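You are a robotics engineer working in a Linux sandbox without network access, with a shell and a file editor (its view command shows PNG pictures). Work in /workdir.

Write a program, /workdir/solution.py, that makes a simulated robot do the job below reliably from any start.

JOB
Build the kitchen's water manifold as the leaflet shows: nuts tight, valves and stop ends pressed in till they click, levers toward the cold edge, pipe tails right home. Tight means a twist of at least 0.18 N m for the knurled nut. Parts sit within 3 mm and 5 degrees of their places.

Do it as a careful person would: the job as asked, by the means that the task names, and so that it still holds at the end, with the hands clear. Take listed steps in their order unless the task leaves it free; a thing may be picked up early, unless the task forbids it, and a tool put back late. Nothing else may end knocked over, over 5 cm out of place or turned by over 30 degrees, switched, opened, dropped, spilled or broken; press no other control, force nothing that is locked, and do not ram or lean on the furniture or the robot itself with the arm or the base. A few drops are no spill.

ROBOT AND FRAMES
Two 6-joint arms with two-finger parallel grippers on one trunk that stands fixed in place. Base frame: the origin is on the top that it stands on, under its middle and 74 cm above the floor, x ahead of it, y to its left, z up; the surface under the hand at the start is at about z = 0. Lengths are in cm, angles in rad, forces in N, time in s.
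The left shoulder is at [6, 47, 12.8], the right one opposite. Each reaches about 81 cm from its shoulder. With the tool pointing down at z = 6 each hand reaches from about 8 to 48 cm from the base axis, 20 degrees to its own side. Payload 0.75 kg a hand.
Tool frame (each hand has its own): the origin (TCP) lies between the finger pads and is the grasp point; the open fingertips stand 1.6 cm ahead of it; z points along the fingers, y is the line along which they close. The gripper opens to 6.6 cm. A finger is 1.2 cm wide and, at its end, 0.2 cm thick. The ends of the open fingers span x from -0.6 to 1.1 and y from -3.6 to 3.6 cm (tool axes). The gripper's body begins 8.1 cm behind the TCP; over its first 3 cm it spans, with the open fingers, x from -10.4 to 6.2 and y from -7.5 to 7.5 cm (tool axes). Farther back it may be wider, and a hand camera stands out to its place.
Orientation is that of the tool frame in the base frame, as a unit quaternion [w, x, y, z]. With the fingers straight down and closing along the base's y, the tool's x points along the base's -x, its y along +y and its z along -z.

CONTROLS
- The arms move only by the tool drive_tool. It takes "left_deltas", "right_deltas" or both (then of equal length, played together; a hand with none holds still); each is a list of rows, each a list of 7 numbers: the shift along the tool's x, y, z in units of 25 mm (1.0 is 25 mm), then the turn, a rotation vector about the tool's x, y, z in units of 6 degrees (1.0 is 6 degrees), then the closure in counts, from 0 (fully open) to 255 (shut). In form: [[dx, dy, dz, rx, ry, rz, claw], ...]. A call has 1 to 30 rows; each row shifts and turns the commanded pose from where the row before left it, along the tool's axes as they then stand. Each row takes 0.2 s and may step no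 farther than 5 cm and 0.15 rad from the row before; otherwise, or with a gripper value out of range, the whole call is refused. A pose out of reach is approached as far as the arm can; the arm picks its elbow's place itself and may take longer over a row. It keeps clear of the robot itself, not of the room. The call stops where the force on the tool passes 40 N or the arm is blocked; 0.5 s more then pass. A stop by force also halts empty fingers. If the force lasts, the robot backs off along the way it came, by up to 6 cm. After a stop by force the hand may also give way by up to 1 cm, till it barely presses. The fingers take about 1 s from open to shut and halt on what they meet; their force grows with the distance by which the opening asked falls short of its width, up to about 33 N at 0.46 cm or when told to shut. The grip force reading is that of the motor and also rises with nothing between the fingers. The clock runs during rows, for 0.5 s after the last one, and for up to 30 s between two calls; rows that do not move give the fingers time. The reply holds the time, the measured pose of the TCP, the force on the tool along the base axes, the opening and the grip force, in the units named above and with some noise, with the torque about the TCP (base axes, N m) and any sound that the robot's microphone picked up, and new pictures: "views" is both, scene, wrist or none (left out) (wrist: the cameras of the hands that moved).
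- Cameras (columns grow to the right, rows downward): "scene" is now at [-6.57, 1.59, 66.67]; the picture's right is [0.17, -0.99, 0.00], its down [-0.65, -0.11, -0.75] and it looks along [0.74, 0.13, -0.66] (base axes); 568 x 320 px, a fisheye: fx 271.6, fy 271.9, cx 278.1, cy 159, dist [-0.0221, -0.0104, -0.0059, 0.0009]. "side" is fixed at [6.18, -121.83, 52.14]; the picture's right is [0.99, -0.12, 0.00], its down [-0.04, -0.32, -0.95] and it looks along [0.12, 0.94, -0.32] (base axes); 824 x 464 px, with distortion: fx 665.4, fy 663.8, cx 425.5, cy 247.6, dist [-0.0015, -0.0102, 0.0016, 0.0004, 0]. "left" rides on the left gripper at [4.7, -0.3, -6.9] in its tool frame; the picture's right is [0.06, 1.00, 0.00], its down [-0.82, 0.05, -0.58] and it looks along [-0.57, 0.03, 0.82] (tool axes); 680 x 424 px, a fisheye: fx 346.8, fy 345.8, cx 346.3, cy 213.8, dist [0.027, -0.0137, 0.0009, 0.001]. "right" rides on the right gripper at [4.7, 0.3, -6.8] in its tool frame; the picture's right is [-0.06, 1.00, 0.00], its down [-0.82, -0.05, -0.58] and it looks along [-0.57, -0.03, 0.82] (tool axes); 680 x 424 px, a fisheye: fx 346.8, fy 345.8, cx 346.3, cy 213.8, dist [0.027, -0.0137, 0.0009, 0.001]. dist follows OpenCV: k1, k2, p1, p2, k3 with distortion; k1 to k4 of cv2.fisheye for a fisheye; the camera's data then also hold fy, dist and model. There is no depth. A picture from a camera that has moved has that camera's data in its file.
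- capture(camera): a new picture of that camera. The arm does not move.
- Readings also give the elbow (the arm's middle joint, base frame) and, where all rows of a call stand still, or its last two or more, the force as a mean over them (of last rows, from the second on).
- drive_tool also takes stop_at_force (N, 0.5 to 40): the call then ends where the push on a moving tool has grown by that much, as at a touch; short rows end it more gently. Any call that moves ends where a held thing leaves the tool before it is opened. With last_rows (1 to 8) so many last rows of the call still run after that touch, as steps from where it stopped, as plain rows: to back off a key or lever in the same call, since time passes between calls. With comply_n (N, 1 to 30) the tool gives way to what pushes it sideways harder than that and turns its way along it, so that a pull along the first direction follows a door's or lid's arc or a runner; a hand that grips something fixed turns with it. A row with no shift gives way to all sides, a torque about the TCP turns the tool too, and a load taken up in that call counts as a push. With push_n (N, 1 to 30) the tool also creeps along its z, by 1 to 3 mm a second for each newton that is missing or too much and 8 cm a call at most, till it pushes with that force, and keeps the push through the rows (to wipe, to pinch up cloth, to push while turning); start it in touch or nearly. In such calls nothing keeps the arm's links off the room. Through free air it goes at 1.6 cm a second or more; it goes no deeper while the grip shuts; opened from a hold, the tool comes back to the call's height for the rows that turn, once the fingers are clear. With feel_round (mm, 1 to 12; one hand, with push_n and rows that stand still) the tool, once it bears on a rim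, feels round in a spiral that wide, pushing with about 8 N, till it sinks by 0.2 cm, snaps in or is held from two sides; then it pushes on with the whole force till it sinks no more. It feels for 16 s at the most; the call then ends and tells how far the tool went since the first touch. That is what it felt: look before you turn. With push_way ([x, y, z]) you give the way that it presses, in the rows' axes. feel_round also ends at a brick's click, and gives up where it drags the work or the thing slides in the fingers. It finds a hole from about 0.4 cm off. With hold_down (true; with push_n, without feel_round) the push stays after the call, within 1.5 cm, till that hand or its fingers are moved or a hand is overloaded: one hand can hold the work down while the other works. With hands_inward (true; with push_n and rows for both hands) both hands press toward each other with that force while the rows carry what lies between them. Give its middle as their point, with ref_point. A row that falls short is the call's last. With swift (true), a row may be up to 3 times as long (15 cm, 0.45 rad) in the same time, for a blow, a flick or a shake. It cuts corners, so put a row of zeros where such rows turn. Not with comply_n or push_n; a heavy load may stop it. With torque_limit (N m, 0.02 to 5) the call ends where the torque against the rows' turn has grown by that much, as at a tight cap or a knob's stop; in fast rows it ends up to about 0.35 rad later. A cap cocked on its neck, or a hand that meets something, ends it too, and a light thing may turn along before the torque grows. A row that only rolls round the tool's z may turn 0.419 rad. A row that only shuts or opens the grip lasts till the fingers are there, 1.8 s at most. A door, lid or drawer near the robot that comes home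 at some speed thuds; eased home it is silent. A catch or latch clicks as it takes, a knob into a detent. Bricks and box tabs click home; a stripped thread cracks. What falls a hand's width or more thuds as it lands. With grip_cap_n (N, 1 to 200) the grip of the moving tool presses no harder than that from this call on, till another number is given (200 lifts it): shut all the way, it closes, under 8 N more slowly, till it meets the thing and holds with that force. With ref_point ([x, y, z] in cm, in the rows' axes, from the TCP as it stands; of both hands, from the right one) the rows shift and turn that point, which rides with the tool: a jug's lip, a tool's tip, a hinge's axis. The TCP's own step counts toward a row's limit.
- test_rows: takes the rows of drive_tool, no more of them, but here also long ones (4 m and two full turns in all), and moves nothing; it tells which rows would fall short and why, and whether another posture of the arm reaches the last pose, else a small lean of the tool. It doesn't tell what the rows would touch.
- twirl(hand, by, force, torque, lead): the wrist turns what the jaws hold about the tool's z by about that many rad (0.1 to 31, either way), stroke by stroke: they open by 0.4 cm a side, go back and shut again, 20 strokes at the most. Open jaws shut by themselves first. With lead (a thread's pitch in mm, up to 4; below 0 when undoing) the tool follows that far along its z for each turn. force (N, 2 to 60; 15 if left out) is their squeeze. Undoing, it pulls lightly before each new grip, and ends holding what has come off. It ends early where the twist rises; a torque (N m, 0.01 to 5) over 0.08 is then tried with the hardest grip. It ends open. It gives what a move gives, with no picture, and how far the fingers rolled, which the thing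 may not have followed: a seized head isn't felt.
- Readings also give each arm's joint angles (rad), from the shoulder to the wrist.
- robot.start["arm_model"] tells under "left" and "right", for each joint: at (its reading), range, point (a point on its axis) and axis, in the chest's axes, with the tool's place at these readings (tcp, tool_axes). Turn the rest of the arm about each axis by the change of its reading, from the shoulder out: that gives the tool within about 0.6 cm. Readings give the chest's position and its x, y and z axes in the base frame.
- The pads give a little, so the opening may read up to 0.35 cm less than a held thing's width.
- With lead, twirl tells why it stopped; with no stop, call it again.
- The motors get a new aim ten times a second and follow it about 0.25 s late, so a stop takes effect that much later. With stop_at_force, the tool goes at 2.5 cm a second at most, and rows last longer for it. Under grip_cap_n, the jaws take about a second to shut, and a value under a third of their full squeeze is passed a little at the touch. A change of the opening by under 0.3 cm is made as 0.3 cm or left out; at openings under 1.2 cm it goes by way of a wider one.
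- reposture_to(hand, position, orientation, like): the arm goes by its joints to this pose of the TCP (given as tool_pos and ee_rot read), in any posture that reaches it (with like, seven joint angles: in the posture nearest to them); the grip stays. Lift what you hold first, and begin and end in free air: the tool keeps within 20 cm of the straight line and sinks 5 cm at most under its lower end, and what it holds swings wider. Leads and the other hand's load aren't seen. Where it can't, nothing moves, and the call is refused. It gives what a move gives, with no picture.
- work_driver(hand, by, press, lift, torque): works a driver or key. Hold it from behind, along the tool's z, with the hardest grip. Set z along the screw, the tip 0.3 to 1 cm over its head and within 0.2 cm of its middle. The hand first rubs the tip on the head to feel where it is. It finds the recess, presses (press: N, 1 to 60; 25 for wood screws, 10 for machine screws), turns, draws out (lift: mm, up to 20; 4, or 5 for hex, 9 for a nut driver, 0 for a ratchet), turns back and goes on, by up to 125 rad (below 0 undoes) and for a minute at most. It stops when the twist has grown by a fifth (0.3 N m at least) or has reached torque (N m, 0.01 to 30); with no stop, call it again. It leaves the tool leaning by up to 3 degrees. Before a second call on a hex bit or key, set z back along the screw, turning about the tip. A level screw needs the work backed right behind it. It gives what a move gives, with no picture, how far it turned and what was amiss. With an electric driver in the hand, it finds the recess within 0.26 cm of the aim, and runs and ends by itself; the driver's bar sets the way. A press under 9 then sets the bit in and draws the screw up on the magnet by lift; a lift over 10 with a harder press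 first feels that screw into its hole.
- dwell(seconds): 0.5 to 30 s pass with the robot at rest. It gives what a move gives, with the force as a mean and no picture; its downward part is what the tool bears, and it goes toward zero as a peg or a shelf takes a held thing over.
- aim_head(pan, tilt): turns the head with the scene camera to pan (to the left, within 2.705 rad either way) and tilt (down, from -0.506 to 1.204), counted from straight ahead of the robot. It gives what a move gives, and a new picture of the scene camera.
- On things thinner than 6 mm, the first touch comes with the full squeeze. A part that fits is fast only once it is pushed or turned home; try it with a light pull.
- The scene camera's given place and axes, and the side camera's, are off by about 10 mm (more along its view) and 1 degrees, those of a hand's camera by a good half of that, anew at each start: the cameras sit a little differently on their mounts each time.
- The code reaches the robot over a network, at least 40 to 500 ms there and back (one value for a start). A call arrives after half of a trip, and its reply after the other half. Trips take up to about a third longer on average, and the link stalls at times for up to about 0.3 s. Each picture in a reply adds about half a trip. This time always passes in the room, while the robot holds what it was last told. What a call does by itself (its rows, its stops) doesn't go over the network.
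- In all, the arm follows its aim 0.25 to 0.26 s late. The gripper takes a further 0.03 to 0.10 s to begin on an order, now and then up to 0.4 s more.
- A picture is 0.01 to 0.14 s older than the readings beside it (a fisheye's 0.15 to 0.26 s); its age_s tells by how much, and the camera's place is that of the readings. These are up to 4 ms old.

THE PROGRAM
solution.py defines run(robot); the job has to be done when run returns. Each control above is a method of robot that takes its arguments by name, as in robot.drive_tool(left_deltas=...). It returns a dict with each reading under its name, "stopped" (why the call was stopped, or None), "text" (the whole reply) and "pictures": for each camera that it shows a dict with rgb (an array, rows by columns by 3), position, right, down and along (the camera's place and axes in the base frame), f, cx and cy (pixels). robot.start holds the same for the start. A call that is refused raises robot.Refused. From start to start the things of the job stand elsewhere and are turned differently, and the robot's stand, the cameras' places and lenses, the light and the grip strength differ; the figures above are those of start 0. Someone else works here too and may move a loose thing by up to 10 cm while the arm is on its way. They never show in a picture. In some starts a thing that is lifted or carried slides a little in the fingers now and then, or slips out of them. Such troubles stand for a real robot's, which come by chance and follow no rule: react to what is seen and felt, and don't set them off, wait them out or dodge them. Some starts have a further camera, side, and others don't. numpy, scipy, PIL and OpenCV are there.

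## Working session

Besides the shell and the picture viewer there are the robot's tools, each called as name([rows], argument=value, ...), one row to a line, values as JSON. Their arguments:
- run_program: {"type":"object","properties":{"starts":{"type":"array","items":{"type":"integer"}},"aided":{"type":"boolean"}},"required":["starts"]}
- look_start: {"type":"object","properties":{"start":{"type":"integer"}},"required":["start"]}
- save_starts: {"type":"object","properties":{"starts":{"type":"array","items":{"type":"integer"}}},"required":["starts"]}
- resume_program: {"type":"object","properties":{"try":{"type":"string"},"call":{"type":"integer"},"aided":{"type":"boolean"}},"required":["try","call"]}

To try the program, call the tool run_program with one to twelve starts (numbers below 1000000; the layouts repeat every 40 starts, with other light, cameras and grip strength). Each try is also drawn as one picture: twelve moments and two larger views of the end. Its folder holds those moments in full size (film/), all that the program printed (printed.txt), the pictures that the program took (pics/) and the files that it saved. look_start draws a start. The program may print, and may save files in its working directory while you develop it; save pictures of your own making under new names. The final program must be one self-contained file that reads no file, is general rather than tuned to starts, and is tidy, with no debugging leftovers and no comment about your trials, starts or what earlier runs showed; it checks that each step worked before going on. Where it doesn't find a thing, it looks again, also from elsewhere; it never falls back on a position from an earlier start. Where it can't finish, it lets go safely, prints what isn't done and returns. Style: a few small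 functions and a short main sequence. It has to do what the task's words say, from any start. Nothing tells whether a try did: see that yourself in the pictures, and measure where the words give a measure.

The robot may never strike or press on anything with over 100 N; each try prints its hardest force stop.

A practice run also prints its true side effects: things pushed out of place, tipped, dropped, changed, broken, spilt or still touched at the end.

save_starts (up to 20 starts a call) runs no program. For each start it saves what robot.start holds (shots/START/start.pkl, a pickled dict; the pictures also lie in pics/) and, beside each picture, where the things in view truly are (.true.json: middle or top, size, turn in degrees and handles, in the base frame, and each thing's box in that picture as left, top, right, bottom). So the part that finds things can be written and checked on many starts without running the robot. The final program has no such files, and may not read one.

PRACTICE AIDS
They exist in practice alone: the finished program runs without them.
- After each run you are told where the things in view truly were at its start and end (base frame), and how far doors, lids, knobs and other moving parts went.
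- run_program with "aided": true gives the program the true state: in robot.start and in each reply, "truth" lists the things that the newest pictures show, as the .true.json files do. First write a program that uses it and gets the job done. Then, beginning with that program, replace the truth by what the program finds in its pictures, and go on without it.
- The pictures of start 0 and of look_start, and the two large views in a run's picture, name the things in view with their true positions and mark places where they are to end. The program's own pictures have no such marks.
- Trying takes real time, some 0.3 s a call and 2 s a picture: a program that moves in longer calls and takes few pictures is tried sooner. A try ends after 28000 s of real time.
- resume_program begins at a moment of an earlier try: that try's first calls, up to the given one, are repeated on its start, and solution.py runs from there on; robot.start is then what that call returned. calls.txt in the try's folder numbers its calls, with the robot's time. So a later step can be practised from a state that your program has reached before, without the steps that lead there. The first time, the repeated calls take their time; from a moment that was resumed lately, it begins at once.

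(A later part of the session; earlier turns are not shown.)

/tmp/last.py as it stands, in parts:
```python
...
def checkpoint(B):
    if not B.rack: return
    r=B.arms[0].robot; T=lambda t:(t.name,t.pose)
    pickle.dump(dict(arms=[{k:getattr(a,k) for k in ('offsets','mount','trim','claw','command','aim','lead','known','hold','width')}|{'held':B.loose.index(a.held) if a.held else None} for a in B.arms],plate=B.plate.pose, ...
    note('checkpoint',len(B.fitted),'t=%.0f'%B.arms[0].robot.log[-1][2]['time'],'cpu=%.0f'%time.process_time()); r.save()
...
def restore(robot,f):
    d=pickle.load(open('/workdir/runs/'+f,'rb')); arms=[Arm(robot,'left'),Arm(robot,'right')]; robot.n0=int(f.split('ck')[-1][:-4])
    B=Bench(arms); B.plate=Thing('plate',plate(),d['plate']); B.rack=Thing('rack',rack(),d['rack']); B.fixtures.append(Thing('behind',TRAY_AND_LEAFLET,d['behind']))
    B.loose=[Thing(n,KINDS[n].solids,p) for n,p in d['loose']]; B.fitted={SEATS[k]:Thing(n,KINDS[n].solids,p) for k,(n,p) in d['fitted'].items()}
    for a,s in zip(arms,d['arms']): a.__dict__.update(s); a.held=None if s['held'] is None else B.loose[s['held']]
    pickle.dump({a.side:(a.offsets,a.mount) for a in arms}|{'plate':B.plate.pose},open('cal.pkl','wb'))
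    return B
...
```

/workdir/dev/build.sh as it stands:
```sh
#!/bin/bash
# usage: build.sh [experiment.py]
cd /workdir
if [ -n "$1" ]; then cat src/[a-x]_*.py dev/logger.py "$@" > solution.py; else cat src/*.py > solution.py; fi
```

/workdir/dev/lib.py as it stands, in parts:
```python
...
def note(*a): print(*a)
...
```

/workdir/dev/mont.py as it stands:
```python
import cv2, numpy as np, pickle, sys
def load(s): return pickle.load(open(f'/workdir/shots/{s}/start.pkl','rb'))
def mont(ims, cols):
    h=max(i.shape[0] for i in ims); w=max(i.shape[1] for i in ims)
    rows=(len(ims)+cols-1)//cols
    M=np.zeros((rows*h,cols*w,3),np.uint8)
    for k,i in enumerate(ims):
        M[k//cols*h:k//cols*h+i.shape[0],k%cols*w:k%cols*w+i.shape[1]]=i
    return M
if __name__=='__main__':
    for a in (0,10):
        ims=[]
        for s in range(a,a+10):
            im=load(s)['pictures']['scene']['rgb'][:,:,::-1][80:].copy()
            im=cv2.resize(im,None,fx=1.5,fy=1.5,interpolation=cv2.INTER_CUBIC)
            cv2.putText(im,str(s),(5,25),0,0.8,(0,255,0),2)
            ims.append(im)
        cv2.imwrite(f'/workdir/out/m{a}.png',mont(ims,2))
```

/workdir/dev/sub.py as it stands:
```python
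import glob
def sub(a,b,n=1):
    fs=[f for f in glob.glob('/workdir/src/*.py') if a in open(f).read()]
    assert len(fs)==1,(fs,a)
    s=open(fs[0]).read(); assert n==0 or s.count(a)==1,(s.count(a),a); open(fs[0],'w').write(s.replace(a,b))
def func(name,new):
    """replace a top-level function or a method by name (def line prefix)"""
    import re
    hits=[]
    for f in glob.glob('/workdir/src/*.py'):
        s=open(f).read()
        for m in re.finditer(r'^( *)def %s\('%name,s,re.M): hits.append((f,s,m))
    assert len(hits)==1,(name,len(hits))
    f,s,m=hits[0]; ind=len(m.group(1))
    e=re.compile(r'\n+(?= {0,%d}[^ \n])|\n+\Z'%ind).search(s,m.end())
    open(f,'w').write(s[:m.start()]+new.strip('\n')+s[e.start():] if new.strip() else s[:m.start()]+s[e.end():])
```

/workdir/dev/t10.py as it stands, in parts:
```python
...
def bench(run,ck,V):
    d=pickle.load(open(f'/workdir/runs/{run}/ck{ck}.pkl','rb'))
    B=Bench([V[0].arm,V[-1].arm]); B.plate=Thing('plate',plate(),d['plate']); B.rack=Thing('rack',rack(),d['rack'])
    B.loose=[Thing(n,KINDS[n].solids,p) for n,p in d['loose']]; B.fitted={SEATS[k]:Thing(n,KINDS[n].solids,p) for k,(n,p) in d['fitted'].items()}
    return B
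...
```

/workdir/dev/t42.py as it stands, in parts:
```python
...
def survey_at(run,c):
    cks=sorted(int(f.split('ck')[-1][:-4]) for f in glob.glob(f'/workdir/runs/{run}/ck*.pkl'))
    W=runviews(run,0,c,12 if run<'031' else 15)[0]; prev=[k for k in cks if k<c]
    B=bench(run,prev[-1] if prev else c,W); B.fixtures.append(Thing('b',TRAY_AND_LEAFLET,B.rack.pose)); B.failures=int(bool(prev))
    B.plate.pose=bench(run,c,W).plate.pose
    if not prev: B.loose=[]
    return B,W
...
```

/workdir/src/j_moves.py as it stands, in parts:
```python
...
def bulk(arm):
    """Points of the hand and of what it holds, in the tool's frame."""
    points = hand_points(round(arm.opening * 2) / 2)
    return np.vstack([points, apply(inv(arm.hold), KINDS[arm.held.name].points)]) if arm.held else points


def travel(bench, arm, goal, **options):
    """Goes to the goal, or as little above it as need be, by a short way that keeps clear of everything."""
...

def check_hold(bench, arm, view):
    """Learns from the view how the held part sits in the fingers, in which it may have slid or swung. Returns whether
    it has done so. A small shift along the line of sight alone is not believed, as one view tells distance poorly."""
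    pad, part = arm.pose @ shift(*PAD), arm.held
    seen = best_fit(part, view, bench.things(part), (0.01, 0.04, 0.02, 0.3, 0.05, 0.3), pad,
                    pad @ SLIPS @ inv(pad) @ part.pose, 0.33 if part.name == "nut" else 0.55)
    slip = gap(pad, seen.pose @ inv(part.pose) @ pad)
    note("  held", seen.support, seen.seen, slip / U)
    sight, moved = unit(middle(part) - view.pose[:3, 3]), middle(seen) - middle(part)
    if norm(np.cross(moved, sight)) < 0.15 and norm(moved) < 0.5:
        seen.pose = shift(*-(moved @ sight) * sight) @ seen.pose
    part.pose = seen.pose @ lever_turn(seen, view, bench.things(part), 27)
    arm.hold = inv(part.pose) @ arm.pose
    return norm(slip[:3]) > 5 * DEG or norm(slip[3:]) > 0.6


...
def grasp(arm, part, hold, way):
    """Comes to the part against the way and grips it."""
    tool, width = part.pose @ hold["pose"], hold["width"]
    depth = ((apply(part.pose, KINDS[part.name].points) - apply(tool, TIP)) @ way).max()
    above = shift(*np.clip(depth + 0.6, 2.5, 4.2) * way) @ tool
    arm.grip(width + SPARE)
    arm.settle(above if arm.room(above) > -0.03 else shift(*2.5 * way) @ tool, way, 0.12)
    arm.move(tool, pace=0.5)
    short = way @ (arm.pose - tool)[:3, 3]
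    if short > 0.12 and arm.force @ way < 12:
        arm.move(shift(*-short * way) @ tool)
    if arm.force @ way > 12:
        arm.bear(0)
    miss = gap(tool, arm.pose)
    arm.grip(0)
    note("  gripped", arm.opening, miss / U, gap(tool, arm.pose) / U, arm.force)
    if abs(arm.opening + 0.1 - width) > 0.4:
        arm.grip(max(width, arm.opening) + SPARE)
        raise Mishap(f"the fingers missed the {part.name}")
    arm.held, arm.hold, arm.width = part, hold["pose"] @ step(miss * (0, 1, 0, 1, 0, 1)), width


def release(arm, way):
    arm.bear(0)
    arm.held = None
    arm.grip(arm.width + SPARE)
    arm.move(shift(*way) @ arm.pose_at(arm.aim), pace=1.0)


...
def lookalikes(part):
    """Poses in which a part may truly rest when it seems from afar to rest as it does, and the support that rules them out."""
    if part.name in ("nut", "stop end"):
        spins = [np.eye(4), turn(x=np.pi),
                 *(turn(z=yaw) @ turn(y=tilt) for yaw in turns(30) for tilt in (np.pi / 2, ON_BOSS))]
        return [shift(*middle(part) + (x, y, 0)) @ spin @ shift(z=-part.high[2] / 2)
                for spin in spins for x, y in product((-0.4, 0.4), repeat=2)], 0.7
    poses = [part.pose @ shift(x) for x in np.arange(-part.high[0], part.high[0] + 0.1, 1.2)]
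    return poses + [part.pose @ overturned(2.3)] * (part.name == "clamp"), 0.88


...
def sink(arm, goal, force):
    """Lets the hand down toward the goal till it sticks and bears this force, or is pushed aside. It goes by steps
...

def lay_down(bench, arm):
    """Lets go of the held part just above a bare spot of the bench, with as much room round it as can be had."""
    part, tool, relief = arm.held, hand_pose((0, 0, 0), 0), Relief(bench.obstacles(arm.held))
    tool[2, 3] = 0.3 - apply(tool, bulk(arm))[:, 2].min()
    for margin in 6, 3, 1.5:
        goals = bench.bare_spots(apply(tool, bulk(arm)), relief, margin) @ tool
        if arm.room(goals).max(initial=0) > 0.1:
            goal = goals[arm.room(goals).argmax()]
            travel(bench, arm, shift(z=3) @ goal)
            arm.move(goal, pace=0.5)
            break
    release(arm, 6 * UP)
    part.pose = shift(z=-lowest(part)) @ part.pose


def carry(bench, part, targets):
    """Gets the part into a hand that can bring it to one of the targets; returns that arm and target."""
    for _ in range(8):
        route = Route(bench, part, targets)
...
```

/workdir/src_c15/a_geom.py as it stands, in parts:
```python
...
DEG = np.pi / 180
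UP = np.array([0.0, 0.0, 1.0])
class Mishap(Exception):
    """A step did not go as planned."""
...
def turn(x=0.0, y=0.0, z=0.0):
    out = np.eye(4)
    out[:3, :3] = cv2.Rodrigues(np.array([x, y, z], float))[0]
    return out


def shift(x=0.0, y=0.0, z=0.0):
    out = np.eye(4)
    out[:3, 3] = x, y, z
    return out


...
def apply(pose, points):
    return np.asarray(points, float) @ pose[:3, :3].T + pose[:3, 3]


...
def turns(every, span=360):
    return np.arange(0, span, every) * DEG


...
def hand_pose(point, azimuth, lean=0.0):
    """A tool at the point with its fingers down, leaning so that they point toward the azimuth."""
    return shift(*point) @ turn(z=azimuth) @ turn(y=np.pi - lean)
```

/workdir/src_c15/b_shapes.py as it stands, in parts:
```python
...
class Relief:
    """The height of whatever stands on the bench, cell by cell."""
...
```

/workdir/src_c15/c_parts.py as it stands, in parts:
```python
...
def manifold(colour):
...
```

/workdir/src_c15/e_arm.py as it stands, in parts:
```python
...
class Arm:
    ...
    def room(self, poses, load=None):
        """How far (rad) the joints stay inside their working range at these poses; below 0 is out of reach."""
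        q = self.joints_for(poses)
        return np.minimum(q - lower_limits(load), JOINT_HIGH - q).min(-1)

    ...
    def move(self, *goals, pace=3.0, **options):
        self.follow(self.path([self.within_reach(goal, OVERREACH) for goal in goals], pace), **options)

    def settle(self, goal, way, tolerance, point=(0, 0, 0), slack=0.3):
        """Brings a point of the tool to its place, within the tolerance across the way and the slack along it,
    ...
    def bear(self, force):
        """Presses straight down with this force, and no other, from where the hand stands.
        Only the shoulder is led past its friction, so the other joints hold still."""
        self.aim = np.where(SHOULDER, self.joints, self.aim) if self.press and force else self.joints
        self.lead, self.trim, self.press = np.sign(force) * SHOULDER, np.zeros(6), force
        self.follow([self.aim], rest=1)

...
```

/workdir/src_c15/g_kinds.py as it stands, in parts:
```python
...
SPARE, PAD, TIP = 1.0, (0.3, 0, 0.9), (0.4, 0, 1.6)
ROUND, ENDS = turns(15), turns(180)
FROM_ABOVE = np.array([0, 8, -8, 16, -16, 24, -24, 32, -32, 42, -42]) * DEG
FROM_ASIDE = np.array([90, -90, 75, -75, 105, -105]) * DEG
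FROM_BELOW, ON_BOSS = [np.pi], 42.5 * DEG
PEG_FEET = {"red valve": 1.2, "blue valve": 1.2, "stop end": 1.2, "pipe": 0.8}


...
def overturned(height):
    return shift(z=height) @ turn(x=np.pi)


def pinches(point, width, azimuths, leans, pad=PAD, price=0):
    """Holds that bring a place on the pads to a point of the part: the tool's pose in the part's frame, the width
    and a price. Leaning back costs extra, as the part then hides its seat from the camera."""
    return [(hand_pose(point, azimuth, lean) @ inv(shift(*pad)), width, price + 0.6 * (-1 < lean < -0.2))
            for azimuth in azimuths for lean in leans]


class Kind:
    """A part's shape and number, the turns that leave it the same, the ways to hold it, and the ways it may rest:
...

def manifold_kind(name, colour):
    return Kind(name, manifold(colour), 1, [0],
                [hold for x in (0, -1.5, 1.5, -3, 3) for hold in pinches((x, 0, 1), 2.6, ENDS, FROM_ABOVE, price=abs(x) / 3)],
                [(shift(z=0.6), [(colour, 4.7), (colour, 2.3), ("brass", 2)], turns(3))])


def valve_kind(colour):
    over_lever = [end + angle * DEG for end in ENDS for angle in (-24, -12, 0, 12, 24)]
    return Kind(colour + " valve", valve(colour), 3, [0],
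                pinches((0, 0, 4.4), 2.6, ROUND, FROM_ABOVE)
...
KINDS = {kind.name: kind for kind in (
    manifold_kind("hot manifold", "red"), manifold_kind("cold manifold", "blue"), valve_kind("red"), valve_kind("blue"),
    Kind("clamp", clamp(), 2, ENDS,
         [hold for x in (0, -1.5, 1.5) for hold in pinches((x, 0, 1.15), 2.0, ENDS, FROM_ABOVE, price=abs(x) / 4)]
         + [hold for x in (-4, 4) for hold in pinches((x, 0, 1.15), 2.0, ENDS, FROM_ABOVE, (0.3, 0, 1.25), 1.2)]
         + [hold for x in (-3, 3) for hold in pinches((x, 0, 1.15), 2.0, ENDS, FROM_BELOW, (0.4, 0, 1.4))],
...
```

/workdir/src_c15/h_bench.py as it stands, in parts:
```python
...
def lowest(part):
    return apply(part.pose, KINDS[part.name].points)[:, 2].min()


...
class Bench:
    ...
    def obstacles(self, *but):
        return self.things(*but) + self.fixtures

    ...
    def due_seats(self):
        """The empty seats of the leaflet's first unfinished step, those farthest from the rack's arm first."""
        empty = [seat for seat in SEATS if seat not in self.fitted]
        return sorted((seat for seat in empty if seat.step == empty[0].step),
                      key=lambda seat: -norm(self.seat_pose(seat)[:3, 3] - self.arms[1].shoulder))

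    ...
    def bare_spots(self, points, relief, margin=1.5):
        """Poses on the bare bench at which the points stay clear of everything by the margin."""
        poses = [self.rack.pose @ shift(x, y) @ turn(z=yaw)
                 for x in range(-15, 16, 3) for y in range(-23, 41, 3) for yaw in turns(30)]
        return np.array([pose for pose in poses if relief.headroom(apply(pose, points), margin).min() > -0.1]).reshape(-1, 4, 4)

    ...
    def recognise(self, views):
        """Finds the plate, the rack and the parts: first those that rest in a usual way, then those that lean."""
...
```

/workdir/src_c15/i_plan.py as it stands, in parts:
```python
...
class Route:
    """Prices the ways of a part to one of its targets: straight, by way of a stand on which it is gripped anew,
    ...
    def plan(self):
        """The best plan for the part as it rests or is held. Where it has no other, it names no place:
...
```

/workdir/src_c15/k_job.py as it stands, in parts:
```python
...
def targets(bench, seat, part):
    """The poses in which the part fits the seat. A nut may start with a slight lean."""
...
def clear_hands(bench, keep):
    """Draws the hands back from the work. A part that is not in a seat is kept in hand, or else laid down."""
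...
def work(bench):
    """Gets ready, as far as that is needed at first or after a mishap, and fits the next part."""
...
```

View /workdir/out/a.png

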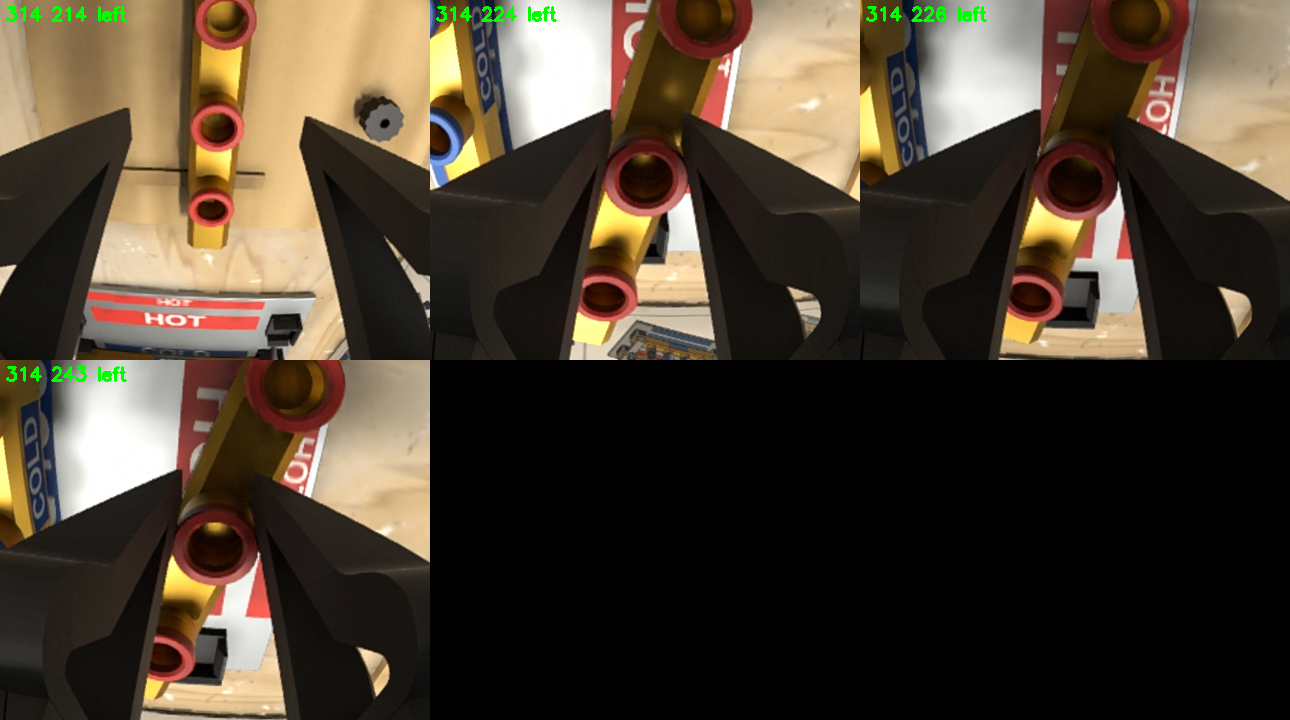

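```bash
cd /workdir/dev; cat > /tmp/e2.py <<'EOF'
from sub import *
func('lay_down','''
def lay_down(bench, arm):
    """Sets the held part down on a bare spot of the bench, with as much room round it as can be had.
    The hand feels for the bench, as the part may hang lower than is known."""
    part, relief = arm.held, Relief(bench.obstacles(arm.held))
    tool = arm.hold if arm.hold[2, 2] < -0.8 else hand_pose((0, 0, 0), 0)
    tool = shift(z=-apply(tool, bulk(arm))[:, 2].min()) @ tool
    for margin in 6, 3, 1.5:
        goals = bench.bare_spots(apply(tool, bulk(arm)), relief, margin) @ tool
        if arm.room(goals, part).max(initial=0) > 0.1:
            goal = goals[arm.room(goals, part).argmax()]
            travel(bench, arm, shift(z=7) @ goal)
            arm.settle(shift(z=3) @ goal, UP, 0.3)
            sink(arm, goal, 7)
            break
    release(arm, 6 * UP)
    part.pose = shift(z=-lowest(part)) @ part.pose
''')
sub('''    note("  held", seen.support, seen.seen, slip / U)
''','''    note("  held", seen.support, seen.seen, slip / U)
    if seen.support < 0.35:
        back_off(arm)
        lay_down(bench, arm)
        raise Mishap(f"the {part.name} was not held right")
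''')
sub('''            arm.bear(0)
            arm.move(shift(z=3) @ arm.pose, pace=1.0)
            if keep:''','''            back_off(arm)
            if keep:''')
sub('''def check_hold(''','''def back_off(arm):
    arm.bear(0)
    arm.move(shift(z=3) @ arm.pose, pace=1.0)


def check_hold(''')
func('manifold_kind','''
def manifold_kind(name, colour):
    holds = [hold for x in (0, -1.5, 1.5, -3, 3) for hold in pinches((x, 0, 1), 2.6, ENDS, FROM_ABOVE, price=abs(x) / 3)]
    between_ports = [(inv(roll) @ pose, width, price) for roll in ON_ITS_SIDE
                     for pose, width, price in pinches((0, 0, 1.3), 2.6, ENDS, FROM_ABOVE)]
    return Kind(name, manifold(colour), 1, [0], holds + between_ports,
                [(shift(z=0.6), [(colour, 4.7), (colour, 2.3), ("brass", 2)], turns(3))]
                + [(shift(z=0.4) @ roll, [(colour, 1.7), ("brass", 1.7)], turns(3)) for roll in ON_ITS_SIDE])
''')
sub('''FROM_BELOW, ON_BOSS = [np.pi], 42.5 * DEG
''','''FROM_BELOW, ON_BOSS = [np.pi], 42.5 * DEG
ON_ITS_SIDE = [shift(z=1.3) @ turn(x=roll * DEG) @ shift(z=-1.3) for roll in (90, -90)]
''')
sub('''    return poses + [part.pose @ overturned(2.3)] * (part.name == "clamp"), 0.88''',
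'''    flips = [overturned(2.3)] if part.name == "clamp" else ON_ITS_SIDE * ("manifold" in part.name)
    return poses + [part.pose @ flip for flip in flips], 0.88''')
EOF
PYTHONPATH=. python3 /tmp/e2.py; cat lib.py | head -40; cat t80.py; cat _res.py; export OMP_NUM_THREADS=1; timeout 500 python3 t42.py -v 039_start314:309 | grep -E "manifold|039_" | cut -c1-220
```

```text
import glob, pickle, sys, json
sys.path.insert(0,'/workdir/dev')
for _f in sorted(glob.glob("/workdir/src/[a-x]_*.py")): exec(compile(open(_f).read(),_f,'exec'))
from mont import mont, load
np.set_printoptions(precision=2, suppress=True, linewidth=200)
class Fake:
    def __init__(s,start): s.start=start
def loadrun(d):
    d=glob.glob(f'/workdir/runs/{d}*')[0] if not d.startswith('/') else d
    log=pickle.load(open(d+'/log.pkl','rb'))
    files={c:sorted(glob.glob(d+f'/pics/*_{c}.png'),key=lambda f:int(f.split('/')[-1].split('_')[0])) for c in ('left','right','scene','side')}
    for n,kw,r in log:
        for c,p in r['pictures'].items(): p['file']=files[c].pop(0)
    return log
def mkview(arm,r):
    p=r['pictures'][arm.side]
    if 'rgb' not in p: p['rgb']=cv2.imread(p['file'])[:,:,::-1]
    arm.take(r); return View(arm)
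def overlay(view,things,others=(),zoom=1,crop=None,reach=0.1,gamma=.75):
    im=(255*(view.rgb[:,:,::-1]/255)**gamma).astype(np.uint8); im=cv2.resize(im,None,fx=zoom,fy=zoom,interpolation=cv2.INTER_CUBIC); P=[]
    for t in things:
        e=Edges(view,t,[o for o in list(things)+list(others) if o is not t]); e.seek(t.pose,reach); uv=view.pixels(apply(t.pose,e.points)); P.append(uv)
        m=np.full(len(uv),9.); m[e.found]=e.misses(t.pose)
        for u,k in zip(uv,m): cv2.circle(im,(int((u[0]+.5)*zoom),int((u[1]+.5)*zoom)),1 if zoom>1.5 else 0,(0,255,0) if abs(k)<1.2 else (255,0,255),-1)
    if crop:
        c=(view.pixels(np.mean([apply(t.pose,np.vstack([s.corners for s in t.solids])).mean(0) for t in things],0))*zoom)
        im=cv2.getRectSubPix(im,crop,(float(c[0]),float(c[1])))
    return im
def save(ims,cols,name='a'): cv2.imwrite(f'/workdir/out/{name}.png',mont(ims,cols))
def note(*a): print(*a)
def runviews(d,first=0,last=10**9,n=None):
    log=loadrun(d); st=log[0][2]; arms={s:Arm(Fake(st),s) for s in ('left','right')}
    cal=pickle.load(open(glob.glob(f'/workdir/runs/{d}*')[0]+'/cal.pkl','rb'))
    for s,a in arms.items(): a.offsets,a.mount=cal[s]
    V=[]
    todo=[(i,s,r) for i,(m,kw,r) in enumerate(log) for s in r['pictures'] if s in arms and first<i<=last and m!='capture']
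    for i,s,r in todo[-(n or 0):]: v=mkview(arms[s],r); v.call=i; V.append(v)
    return V,cal,log
def ortho(v,pose,xr,yr,res=.02,gamma=.7,grid=1):
    X=np.stack(np.meshgrid(np.arange(xr[0],xr[1],res),np.arange(yr[1],yr[0],-res),[0.]),-1)[:,:,0]
from lib import *
def bench_at(run,ck):
    d=pickle.load(open(f'/workdir/runs/{run}/ck{ck}.pkl','rb')); log=loadrun(run); st=log[0][2]; arms=[Arm(Fake(st),s) for s in ('left','right')]
    B=Bench(arms); B.plate=Thing('plate',plate(),d['plate']); B.rack=Thing('rack',rack(),d['rack']); B.fixtures.append(Thing('behind',TRAY_AND_LEAFLET,d['behind']))
    B.loose=[Thing(n,KINDS[n].solids,p) for n,p in d['loose']]; B.fitted={SEATS[k]:Thing(n,KINDS[n].solids,p) for k,(n,p) in d['fitted'].items()}
    for a,s in zip(arms,d['arms']): a.__dict__.update(s); a.held=None if s['held'] is None else B.loose[s['held']]
    return B
if __name__=='__main__':
    B=bench_at(sys.argv[1],sys.argv[2]); part=[p for p in B.loose if p.name==sys.argv[3]][0]; print(part.pose)
    R=Route(B,part,targets(B,B.due_seats()[0],part)); arm=B.arms[1]; H=R.kind.holds
    tools=part.pose@H['pose']; lean=np.arccos(np.clip(-tools[:,2,2],-1,1)); room=np.minimum(arm.room(tools),arm.room(shift(z=2.5)@tools)); eo=R.end_on(H)
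    for k in np.flatnonzero(lean<1.0):
        cr=R.relief.crowding(tools[k:k+1],hand_points(H['width'][k]+SPARE))[0]
        if room[k]>-0.25: print(k,H['width'][k],apply(H['pose'][k],PAD),'lean %.0f room %.2f crowd %.1f'%(lean[k]/DEG,room[k],cr),eo[k],arm.joints_for(tools[k]))
def main(robot):
    B=restore(robot,'032_start233/ck846.pkl'); B.failures=1
    for k in range(4):
        try:
            work(B); B.failures=0
        except Mishap as m:
            note('MISHAP',m); B.failures+=1
        checkpoint(B)
        if len(B.fitted)>=12: break
    clear_hands(B,False)
   cand hot manifold 0.871031746031746 499 [30.33 11.81  2.7 ] [0.38 0.92 0.05] [ 0.11  0.01 -0.99]
   cand hot manifold 0.6265866209262435 578 [29.93 11.09  3.32] [-0.09  0.04  1.  ] [ 0.39  0.92 -0.  ]
   cand hot manifold 0.5381165919282511 441 [29.75 10.35  2.27] [-0.37 -0.93 -0.04] [-0.08 -0.01  1.  ]
039_start314 309 52s was {} now {} [('hot manifold', [30.3, 11.8, 2.7], np.float64(0.87), np.float64(0.1))]
```

```bash
cd /workdir/dev; cat > t90.py <<'EOF'
from t42 import *
import lib
lib.note=lambda *a:None
B,W=survey_at('039_start314',309); B.recognise(W)
K=KINDS['hot manifold']; print(len(K.pinches),len(K.holds), (abs(K.holds['pose'][:,2,1])>.9).sum())
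part=[p for p in B.loose if p.name=='hot manifold'][0]
pickle.dump(part.pose,open('/tmp/side.pkl','wb'))
def show(part):
    t0=time.process_time(); seat=B.due_seats()[0]; R=Route(B,part,targets(B,seat,part)); pl=R.plan()
    print('cost',pl[0],'%.1fs'%(time.process_time()-t0))
    if len(pl)>1:
        _,arm,hold,place,taken=pl; print(arm.side,'hold',apply(hold['pose'],PAD),hold['pose'][:3,2],'place',None if place is None else place[:3],'taken',None if taken is None else (apply(taken['pose'],PAD),taken['pose'][:3,2]))
show(part)
for roll in ON_ITS_SIDE:
    for x,y,yaw in (20,-12,0.3),(24,-12,3.3),(30,30,1.2):
        part.pose=shift(x,y,0)@turn(z=yaw)@roll; show(part)
EOF
OMP_NUM_THREADS=1 timeout 550 python3 t90.py
```

```text
154 122 24
cost 7.046869582186716 2.1s
left hold [ 0.  -0.   1.3] [-0.41  0.91 -0.  ] place [[-0.12 -0.93 -0.35 22.  ]
 [ 0.98 -0.16  0.08  0.  ]
 [-0.13 -0.34  0.93 22.  ]] taken (array([-1.5,  0. ,  1. ]), array([ 0.53,  0.  , -0.85]))
cost 5.798680135604902 2.5s
right hold [0.  0.  1.3] [-0.14 -0.99 -0.  ] place [[-0.69  0.21 -0.69 32.  ]
 [-0.45 -0.87  0.2   0.  ]
 [-0.56  0.45  0.7  22.  ]] taken (array([-1.5,  0. ,  1. ]), array([ 0.41,  0.  , -0.91]))
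cost 5.824990916732978 2.5s
right hold [0.  0.  1.3] [-0.14 -0.99 -0.  ] place [[-0.69  0.21 -0.69 32.  ]
 [-0.45 -0.87  0.2   0.  ]
 [-0.56  0.45  0.7  22.  ]] taken (array([-1.5,  0. ,  1. ]), array([ 0.41,  0.  , -0.91]))
cost 6.993608897394183 2.1s
left hold [0.  0.  1.3] [-0.14 -0.99 -0.  ] place [[ 0.92  0.13  0.38 32.  ]
 [ 0.14  0.78 -0.61  0.  ]
 [-0.38  0.61  0.7  22.  ]] taken (array([-1.5,  0. ,  1. ]), array([ 0.53,  0.  , -0.85]))
cost 5.786574823953735 2.2s
right hold [ 0.  -0.   1.3] [-0.41  0.91 -0.  ] place [[ 0.22  0.84  0.49 22.  ]
 [-0.9  -0.01  0.43  0.  ]
 [ 0.37 -0.54  0.76 22.  ]] taken (array([-1.5,  0. ,  1. ]), array([ 0.14, -0.  , -0.99]))
cost 5.766112561311843 2.1s
right hold [ 0.  -0.   1.3] [-0.41  0.91 -0.  ] place [[ 0.22  0.84  0.49 22.  ]
 [-0.9  -0.01  0.43  0.  ]
 [ 0.37 -0.54  0.76 22.  ]] taken (array([-1.5,  0. ,  1. ]), array([ 0.14, -0.  , -0.99]))
cost 7.271944142223756 2.1s
left hold [0.  0.  1.3] [-0.28  0.96 -0.  ] place [[-0.52 -0.84  0.16 22.  ]
 [ 0.63 -0.5  -0.59  0.  ]
 [ 0.58 -0.21  0.79 22.  ]] taken (array([-1.5,  0. ,  1. ]), array([ 0.53,  0.  , -0.85]))
```

```bash
cd /workdir; ls runs/039_start314/ck*.pkl | head -12 | tr '\n' ' '; cat > dev/_res.py <<'EOF'
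def main(robot):
    late=robot.start['time']>575
    B=restore(robot,'039_start314/ck249.pkl' if late else '039_start314/ck208.pkl'); B.failures=int(late)
    for k in range(7):
        try:
            work(B); B.failures=0
        except Mishap as m:
            note('MISHAP',m); B.failures+=1
        checkpoint(B)
        if len(B.fitted)>=2: break
    clear_hands(B,False)
EOF
dev/build.sh dev/_res.py; sed -n '208p;249p' runs/039_start314/calls.txt | cut -c1-150
```

```text
runs/039_start314/ck1011.pkl runs/039_start314/ck104.pkl runs/039_start314/ck1062.pkl runs/039_start314/ck110.pkl runs/039_start314/ck1147.pkl runs/039_start314/ck117.pkl runs/039_start314/ck1186.pkl runs/039_start314/ck1222.pkl runs/039_start314/ck124.pkl runs/039_start314/ck1252.pkl runs/039_start314/ck1296.pkl runs/039_start314/ck131.pkl 208 489.2 s drive_tool
249 582.8 s drive_tool
```

resume_program(try="039_start314", call=249)

```text
start 314: the program ran to its end; ended at 1457 s after 329 calls; force stops 5, the hardest at 40 N; side effects: none; picture: runs/040_start314/film.png
truly, at the start (base frame, cm): manifold wall plate middle [31.6, 1.0, 2.7], turned -9.0 degrees; hot manifold middle [32.5, 35.2, 3.4], turned -90.0 degrees; cold manifold middle [28.4, 39.6, 3.3], turned 90.0 degrees; pipe tail middle [31.5, -32.9, 4.3], turned -180.0 degrees; pipe tail middle [31.5, -38.3, 4.3], turned -180.0 degrees; pipe tail middle [37.9, -16.7, 4.3], turned -180.0 degrees; pipe tail middle [37.9, -22.1, 4.3], turned -180.0 degrees; pipe tail middle [37.9, -27.5, 4.3], turned -180.0 degrees; pipe tail middle [37.9, -32.9, 4.3], turned -180.0 degrees; bridge clamp middle [39.8, 49.5, 1.1], turned -55.0 degrees; bridge clamp middle [47.1, 37.4, 1.1], turned 147.0 degrees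; red stem valve middle [24.5, -16.7, 4.2], turned -90.0 degrees; red stem valve middle [24.5, -22.1, 4.2], turned -90.0 degrees; red stem valve middle [24.5, -27.5, 4.2], turned -90.0 degrees; stop end middle [25.1, -32.9, 2.7], turned -180.0 degrees; blue stem valve middle [25.4, -49.0, 1.1], turned -28.0 degrees
truly, at the end (base frame, cm): manifold wall plate middle [29.7, 3.0, 2.7], turned -1.0 degrees; hot manifold middle [28.2, 7.1, 3.6], turned -1.0 degrees; cold manifold middle [28.1, -0.9, 3.6], turned -1.0 degrees; pipe tail middle [30.7, -35.8, 4.3], turned -172.0 degrees; pipe tail middle [31.5, -41.2, 4.3], turned -172.0 degrees; pipe tail middle [34.9, -18.8, 4.3], turned -172.0 degrees; pipe tail middle [35.6, -24.2, 4.3], turned -172.0 degrees; pipe tail middle [36.4, -29.5, 4.3], turned -172.0 degrees; pipe tail middle [37.2, -34.9, 4.3], turned -172.0 degrees; bridge clamp middle [39.8, 49.5, 1.1], turned -55.0 degrees; bridge clamp middle [47.1, 37.4, 1.1], turned 147.0 degrees; red stem valve middle [21.7, -20.8, 4.2], turned -81.0 degrees; red stem valve middle [22.3, -26.1, 4.2], turned -78.0 degrees; red stem valve middle [23.1, -31.4, 4.2], turned -82.0 degrees; stop end middle [24.4, -36.7, 2.7], turned -172.0 degrees; blue stem valve middle [25.4, -49.0, 1.1], turned -28.0 degrees
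calls 329 cpu 265
```

resume_program(try="039_start314", call=208)

```text
start 314: the program ran to its end; ended at 761 s after 115 calls; force stops 5, the hardest at 40 N; side effects: none; picture: runs/041_start314/film.png
truly, at the start (base frame, cm): manifold wall plate middle [31.6, 1.0, 2.7], turned -9.0 degrees; hot manifold middle [32.5, 35.2, 3.4], turned -90.0 degrees; cold manifold middle [28.4, 39.6, 3.3], turned 90.0 degrees; pipe tail middle [31.5, -32.9, 4.3], turned -180.0 degrees; pipe tail middle [31.5, -38.3, 4.3], turned -180.0 degrees; pipe tail middle [37.9, -16.7, 4.3], turned -180.0 degrees; pipe tail middle [37.9, -22.1, 4.3], turned -180.0 degrees; pipe tail middle [37.9, -27.5, 4.3], turned -180.0 degrees; pipe tail middle [37.9, -32.9, 4.3], turned -180.0 degrees; bridge clamp middle [39.8, 49.5, 1.1], turned -55.0 degrees; bridge clamp middle [47.1, 37.4, 1.1], turned 147.0 degrees; red stem valve middle [24.5, -16.7, 4.2], turned -90.0 degrees; red stem valve middle [24.5, -22.1, 4.2], turned -90.0 degrees; red stem valve middle [24.5, -27.5, 4.2], turned -90.0 degrees; stop end middle [25.1, -32.9, 2.7], turned -180.0 degrees; blue stem valve middle [25.4, -49.0, 1.1], turned -28.0 degrees
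truly, at the end (base frame, cm): manifold wall plate middle [29.7, 3.0, 2.7], turned -1.0 degrees; hot manifold middle [28.2, 7.0, 3.6], turned -1.0 degrees; cold manifold middle [28.1, -0.9, 3.6], turned -1.0 degrees; pipe tail middle [30.7, -35.8, 4.3], turned -172.0 degrees; pipe tail middle [31.5, -41.2, 4.3], turned -172.0 degrees; pipe tail middle [34.9, -18.8, 4.3], turned -172.0 degrees; pipe tail middle [35.6, -24.2, 4.3], turned -172.0 degrees; pipe tail middle [36.4, -29.5, 4.3], turned -172.0 degrees; pipe tail middle [37.2, -34.9, 4.3], turned -172.0 degrees; bridge clamp middle [39.8, 49.5, 1.1], turned -55.0 degrees; bridge clamp middle [47.1, 37.4, 1.1], turned 147.0 degrees; red stem valve middle [21.7, -20.8, 4.2], turned -81.0 degrees; red stem valve middle [22.3, -26.1, 4.2], turned -78.0 degrees; red stem valve middle [23.1, -31.4, 4.2], turned -82.0 degrees; stop end middle [24.4, -36.7, 2.7], turned -172.0 degrees; blue stem valve middle [25.4, -49.0, 1.1], turned -28.0 degrees
calls 115 cpu 84
```

```bash
cd /workdir; for r in 040 041; do echo == $r; grep -E "RESULT|MISHAP|^[0-9]+ plan|SURVEY|STOP|held|offered|spot" runs/${r}_start314/notes.txt | cut -c1-150; done; echo; sed -n 88,150p runs/039_start314/notes.txt | grep -vE "settle|checkp" | cut -c1-170
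```

```text
== 040
293 SURVEY missing {}
293 plan hot manifold 7.13 left lean 75.23 [22.  0. 22.] True
297   spot hot manifold 0.93 156 [-1.01  0.2  -0.2  -0.11 -0.   -0.11]
307   held 0.66 54 [ 0.03  0.36 -0.3   0.24  0.06  0.48]
311   offered 0.94 219 [-0.77  0.06 -0.29 -0.02  0.1   0.14]
320 plan hot manifold 2.31 right lean 31.75 [29.76  6.92  1.36] False
322   held 0.34 288 [-0.29  0.86 -0.59 -0.11 -0.02 -0.08]
335 MISHAP the hot manifold was not held right
388 SURVEY missing {}
388 plan hot manifold 3.41 right lean 0.0 [11.42 -8.08  0.  ] False
391   spot hot manifold 0.91 224 [-0.21  0.25 -0.1  -0.04 -0.04 -0.07]
396   STOP stopped in row 5 (right hand): the held thing left the tool; the comma [ 12.3  -14.06   4.25]
396 MISHAP the hot manifold slipped out of the fingers
450 SURVEY missing {}
450 plan hot manifold 4.29 right lean 0.0 [11.42 -8.08  0.  ] False
453   spot hot manifold 0.89 225 [-0.    0.2  -0.13 -0.   -0.03 -0.05]
460   held 0.92 282 [ 0.3  -0.36  0.27  0.08  0.02  1.65]
460 MISHAP the hot manifold has slid in the fingers
469   STOP stopped (right hand): the held thing left the tool; the commanded pose [ 23.86 -12.69   4.97]
469 MISHAP the hot manifold slipped out of the fingers
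531 SURVEY missing {}
531 plan hot manifold 4.65 right lean 31.53 [29.68  6.92  1.35] False
535   spot hot manifold 0.97 179 [ 0.51 -0.11 -0.03  0.09  0.02 -0.05]
546   held 0.68 119 [ 0.13 -0.3   0.52  0.11  0.07 -0.02]
548   held 0.67 120 [-0.23  0.04  0.05  0.08  0.02 -0.11]
571 RESULT hot manifold 0 4.0 0.91 181 [ 0.37  0.03  0.01 -0.02  0.03  0.01]
== 041
208 plan hot manifold 0.05 left lean 0.05 [29.7   6.91  1.41] False
214   spot hot manifold 0.91 218 [ 0.32  0.76 -0.4  -0.02 -0.02  0.06]
221   STOP stopped in row 7 (left hand): the held thing left the tool; the comman [32.21 26.02  6.18]
221 MISHAP the hot manifold slipped out of the fingers
282 SURVEY missing {}
282 plan hot manifold 0.05 left lean 0.11 [29.68  6.91  1.42] False
285   spot hot manifold 0.9 216 [ 0.26 -0.21 -0.16 -0.03  0.02  0.09]
295   held 0.78 261 [-0.09 -2.42 -0.18 -0.02 -0.01  0.58]
297   held 0.79 255 [ 0.13  0.02 -0.04 -0.04  0.01  0.05]
316 RESULT hot manifold 0 4.0 0.86 214 [-0.34  0.04  0.01  0.04 -0.03 -0.11]

77 DRAWN [-0.74  0.7   8.08 -2.19  1.63  0.  ] 56.07
77   locate plate 0.99 333 [-0.13  0.08  0.26 -0.05 -0.    0.03] [-0.03 -0.  ]
77 plan cold manifold 8.26 left lean 24.0 [16.25 -8.75  0.  ] False
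79   travel left [28.66 46.79 11.4 ] 0 26.0
80   spot cold manifold 0.83 218 [ 0.43 -0.77 -0.18 -0.03  0.11  0.01]
87   gripped 2.57 [ 0.14  0.05  0.48 -0.06 -0.08  0.02] [ 0.22 -0.03  0.47 -0.04 -0.09  0.07] [0.8 1.3 6.9]
89   travel left [13.17 -8.75  6.76] 3 50.03
91   held 0.7 144 [ 0.06 14.11 -0.75 -0.12 -0.02  0.16]
91 MISHAP the cold manifold has slid in the fingers 
92   travel right [ 34. -52.  27.] 0 3.0
95 plan cold manifold 4.31 left lean 38.06 [ 16.25 -20.75   0.  ] False
96   travel left [ 16.25 -16.33   6.63] 3 27.0
97   STOP stopped in row 4 (left hand): the force on the tool passed its limit a [12.83 -7.03  8.57]
97 MISHAP the left arm met something 
98   travel right [ 34. -52.  27.] 0 3.0
102 plan cold manifold 5.07 left lean 38.06 [ 16.25 -20.75   0.  ] False
103   travel left [ 16.25 -16.33   6.63] 3 25.0
104   held 0.52 90 [-0.16 11.62  0.42  0.14 -0.01 -0.08]
104 MISHAP the cold manifold has slid in the fingers 
105   travel right [ 34. -52.  27.] 0 3.0
108 plan cold manifold 5.82 left lean 33.92 [32.  0. 22.] True
109   travel left [30.94  2.5  24.89] 1 12.0
110   STOP stopped in row 5 (left hand): the force on the tool passed its limit a [ 16.83 -14.04   5.58]
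110 MISHAP the left arm met something 
111   travel right [ 34. -52.  27.] 0 3.0
116   travel left [16.25 12.25 18.7 ] 6 28.0
117   STOP stopped in row 4 (left hand): the force on the tool passed its limit a [ 16.51 -11.94   6.42]
117 MISHAP the left arm met something 
118   travel right [ 34. -52.  27.] 0 3.0
122 plan cold manifold 5.37 left lean 33.92 [32.  0. 22.] True
123   travel left [30.94  2.5  24.89] 6 22.49
124   STOP stopped in row 3 (left hand): the force on the tool passed its limit a [16.11 -9.94  6.77]
124 MISHAP the left arm met something 
125   travel right [ 34. -52.  27.] 0 3.0
129 plan cold manifold 7.02 left lean 33.92 [22.  0. 22.] True
130   travel left [20.94  2.5  24.89] 1 27.64
131   STOP stopped in row 4 (left hand): the force on the tool passed its limit a [16.61 -7.55  7.1 ]
131 MISHAP the left arm met something 
132   travel right [ 34. -52.  27.] 0 3.0
136 plan cold manifold 7.52 left lean 33.92 [22.  0. 22.] True
137   travel left [20.94  2.5  24.89] 3 43.53
138   held 0.76 279 [  0.12 -27.94   0.23  -0.1   -0.03   0.15]
138 plan cold manifold 5.77 left lean 21.74 [19.25 -8.75  0.  ] False
139   travel left [16.17 -8.69  6.97] 0 21.0
140   held 0.81 275 [-0.12  0.04  0.12  0.07  0.07  0.02]
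142   held 0.84 276 [ 0.27  0.07 -0.06  0.   -0.02 -0.03]
156   lower 0.0 [-0.08  0.09  0.14  0.02  0.    0.25] [-0.4 -4.1  5. ] 
157   lower 0.0 [ 0.24  0.42 -0.04 -0.05  0.13  0.28] [ 0.3 -5.4  7.3] 
161 plan cold manifold 2.05 right lean 7.8 [29.45 -1.09  1.44] False
```

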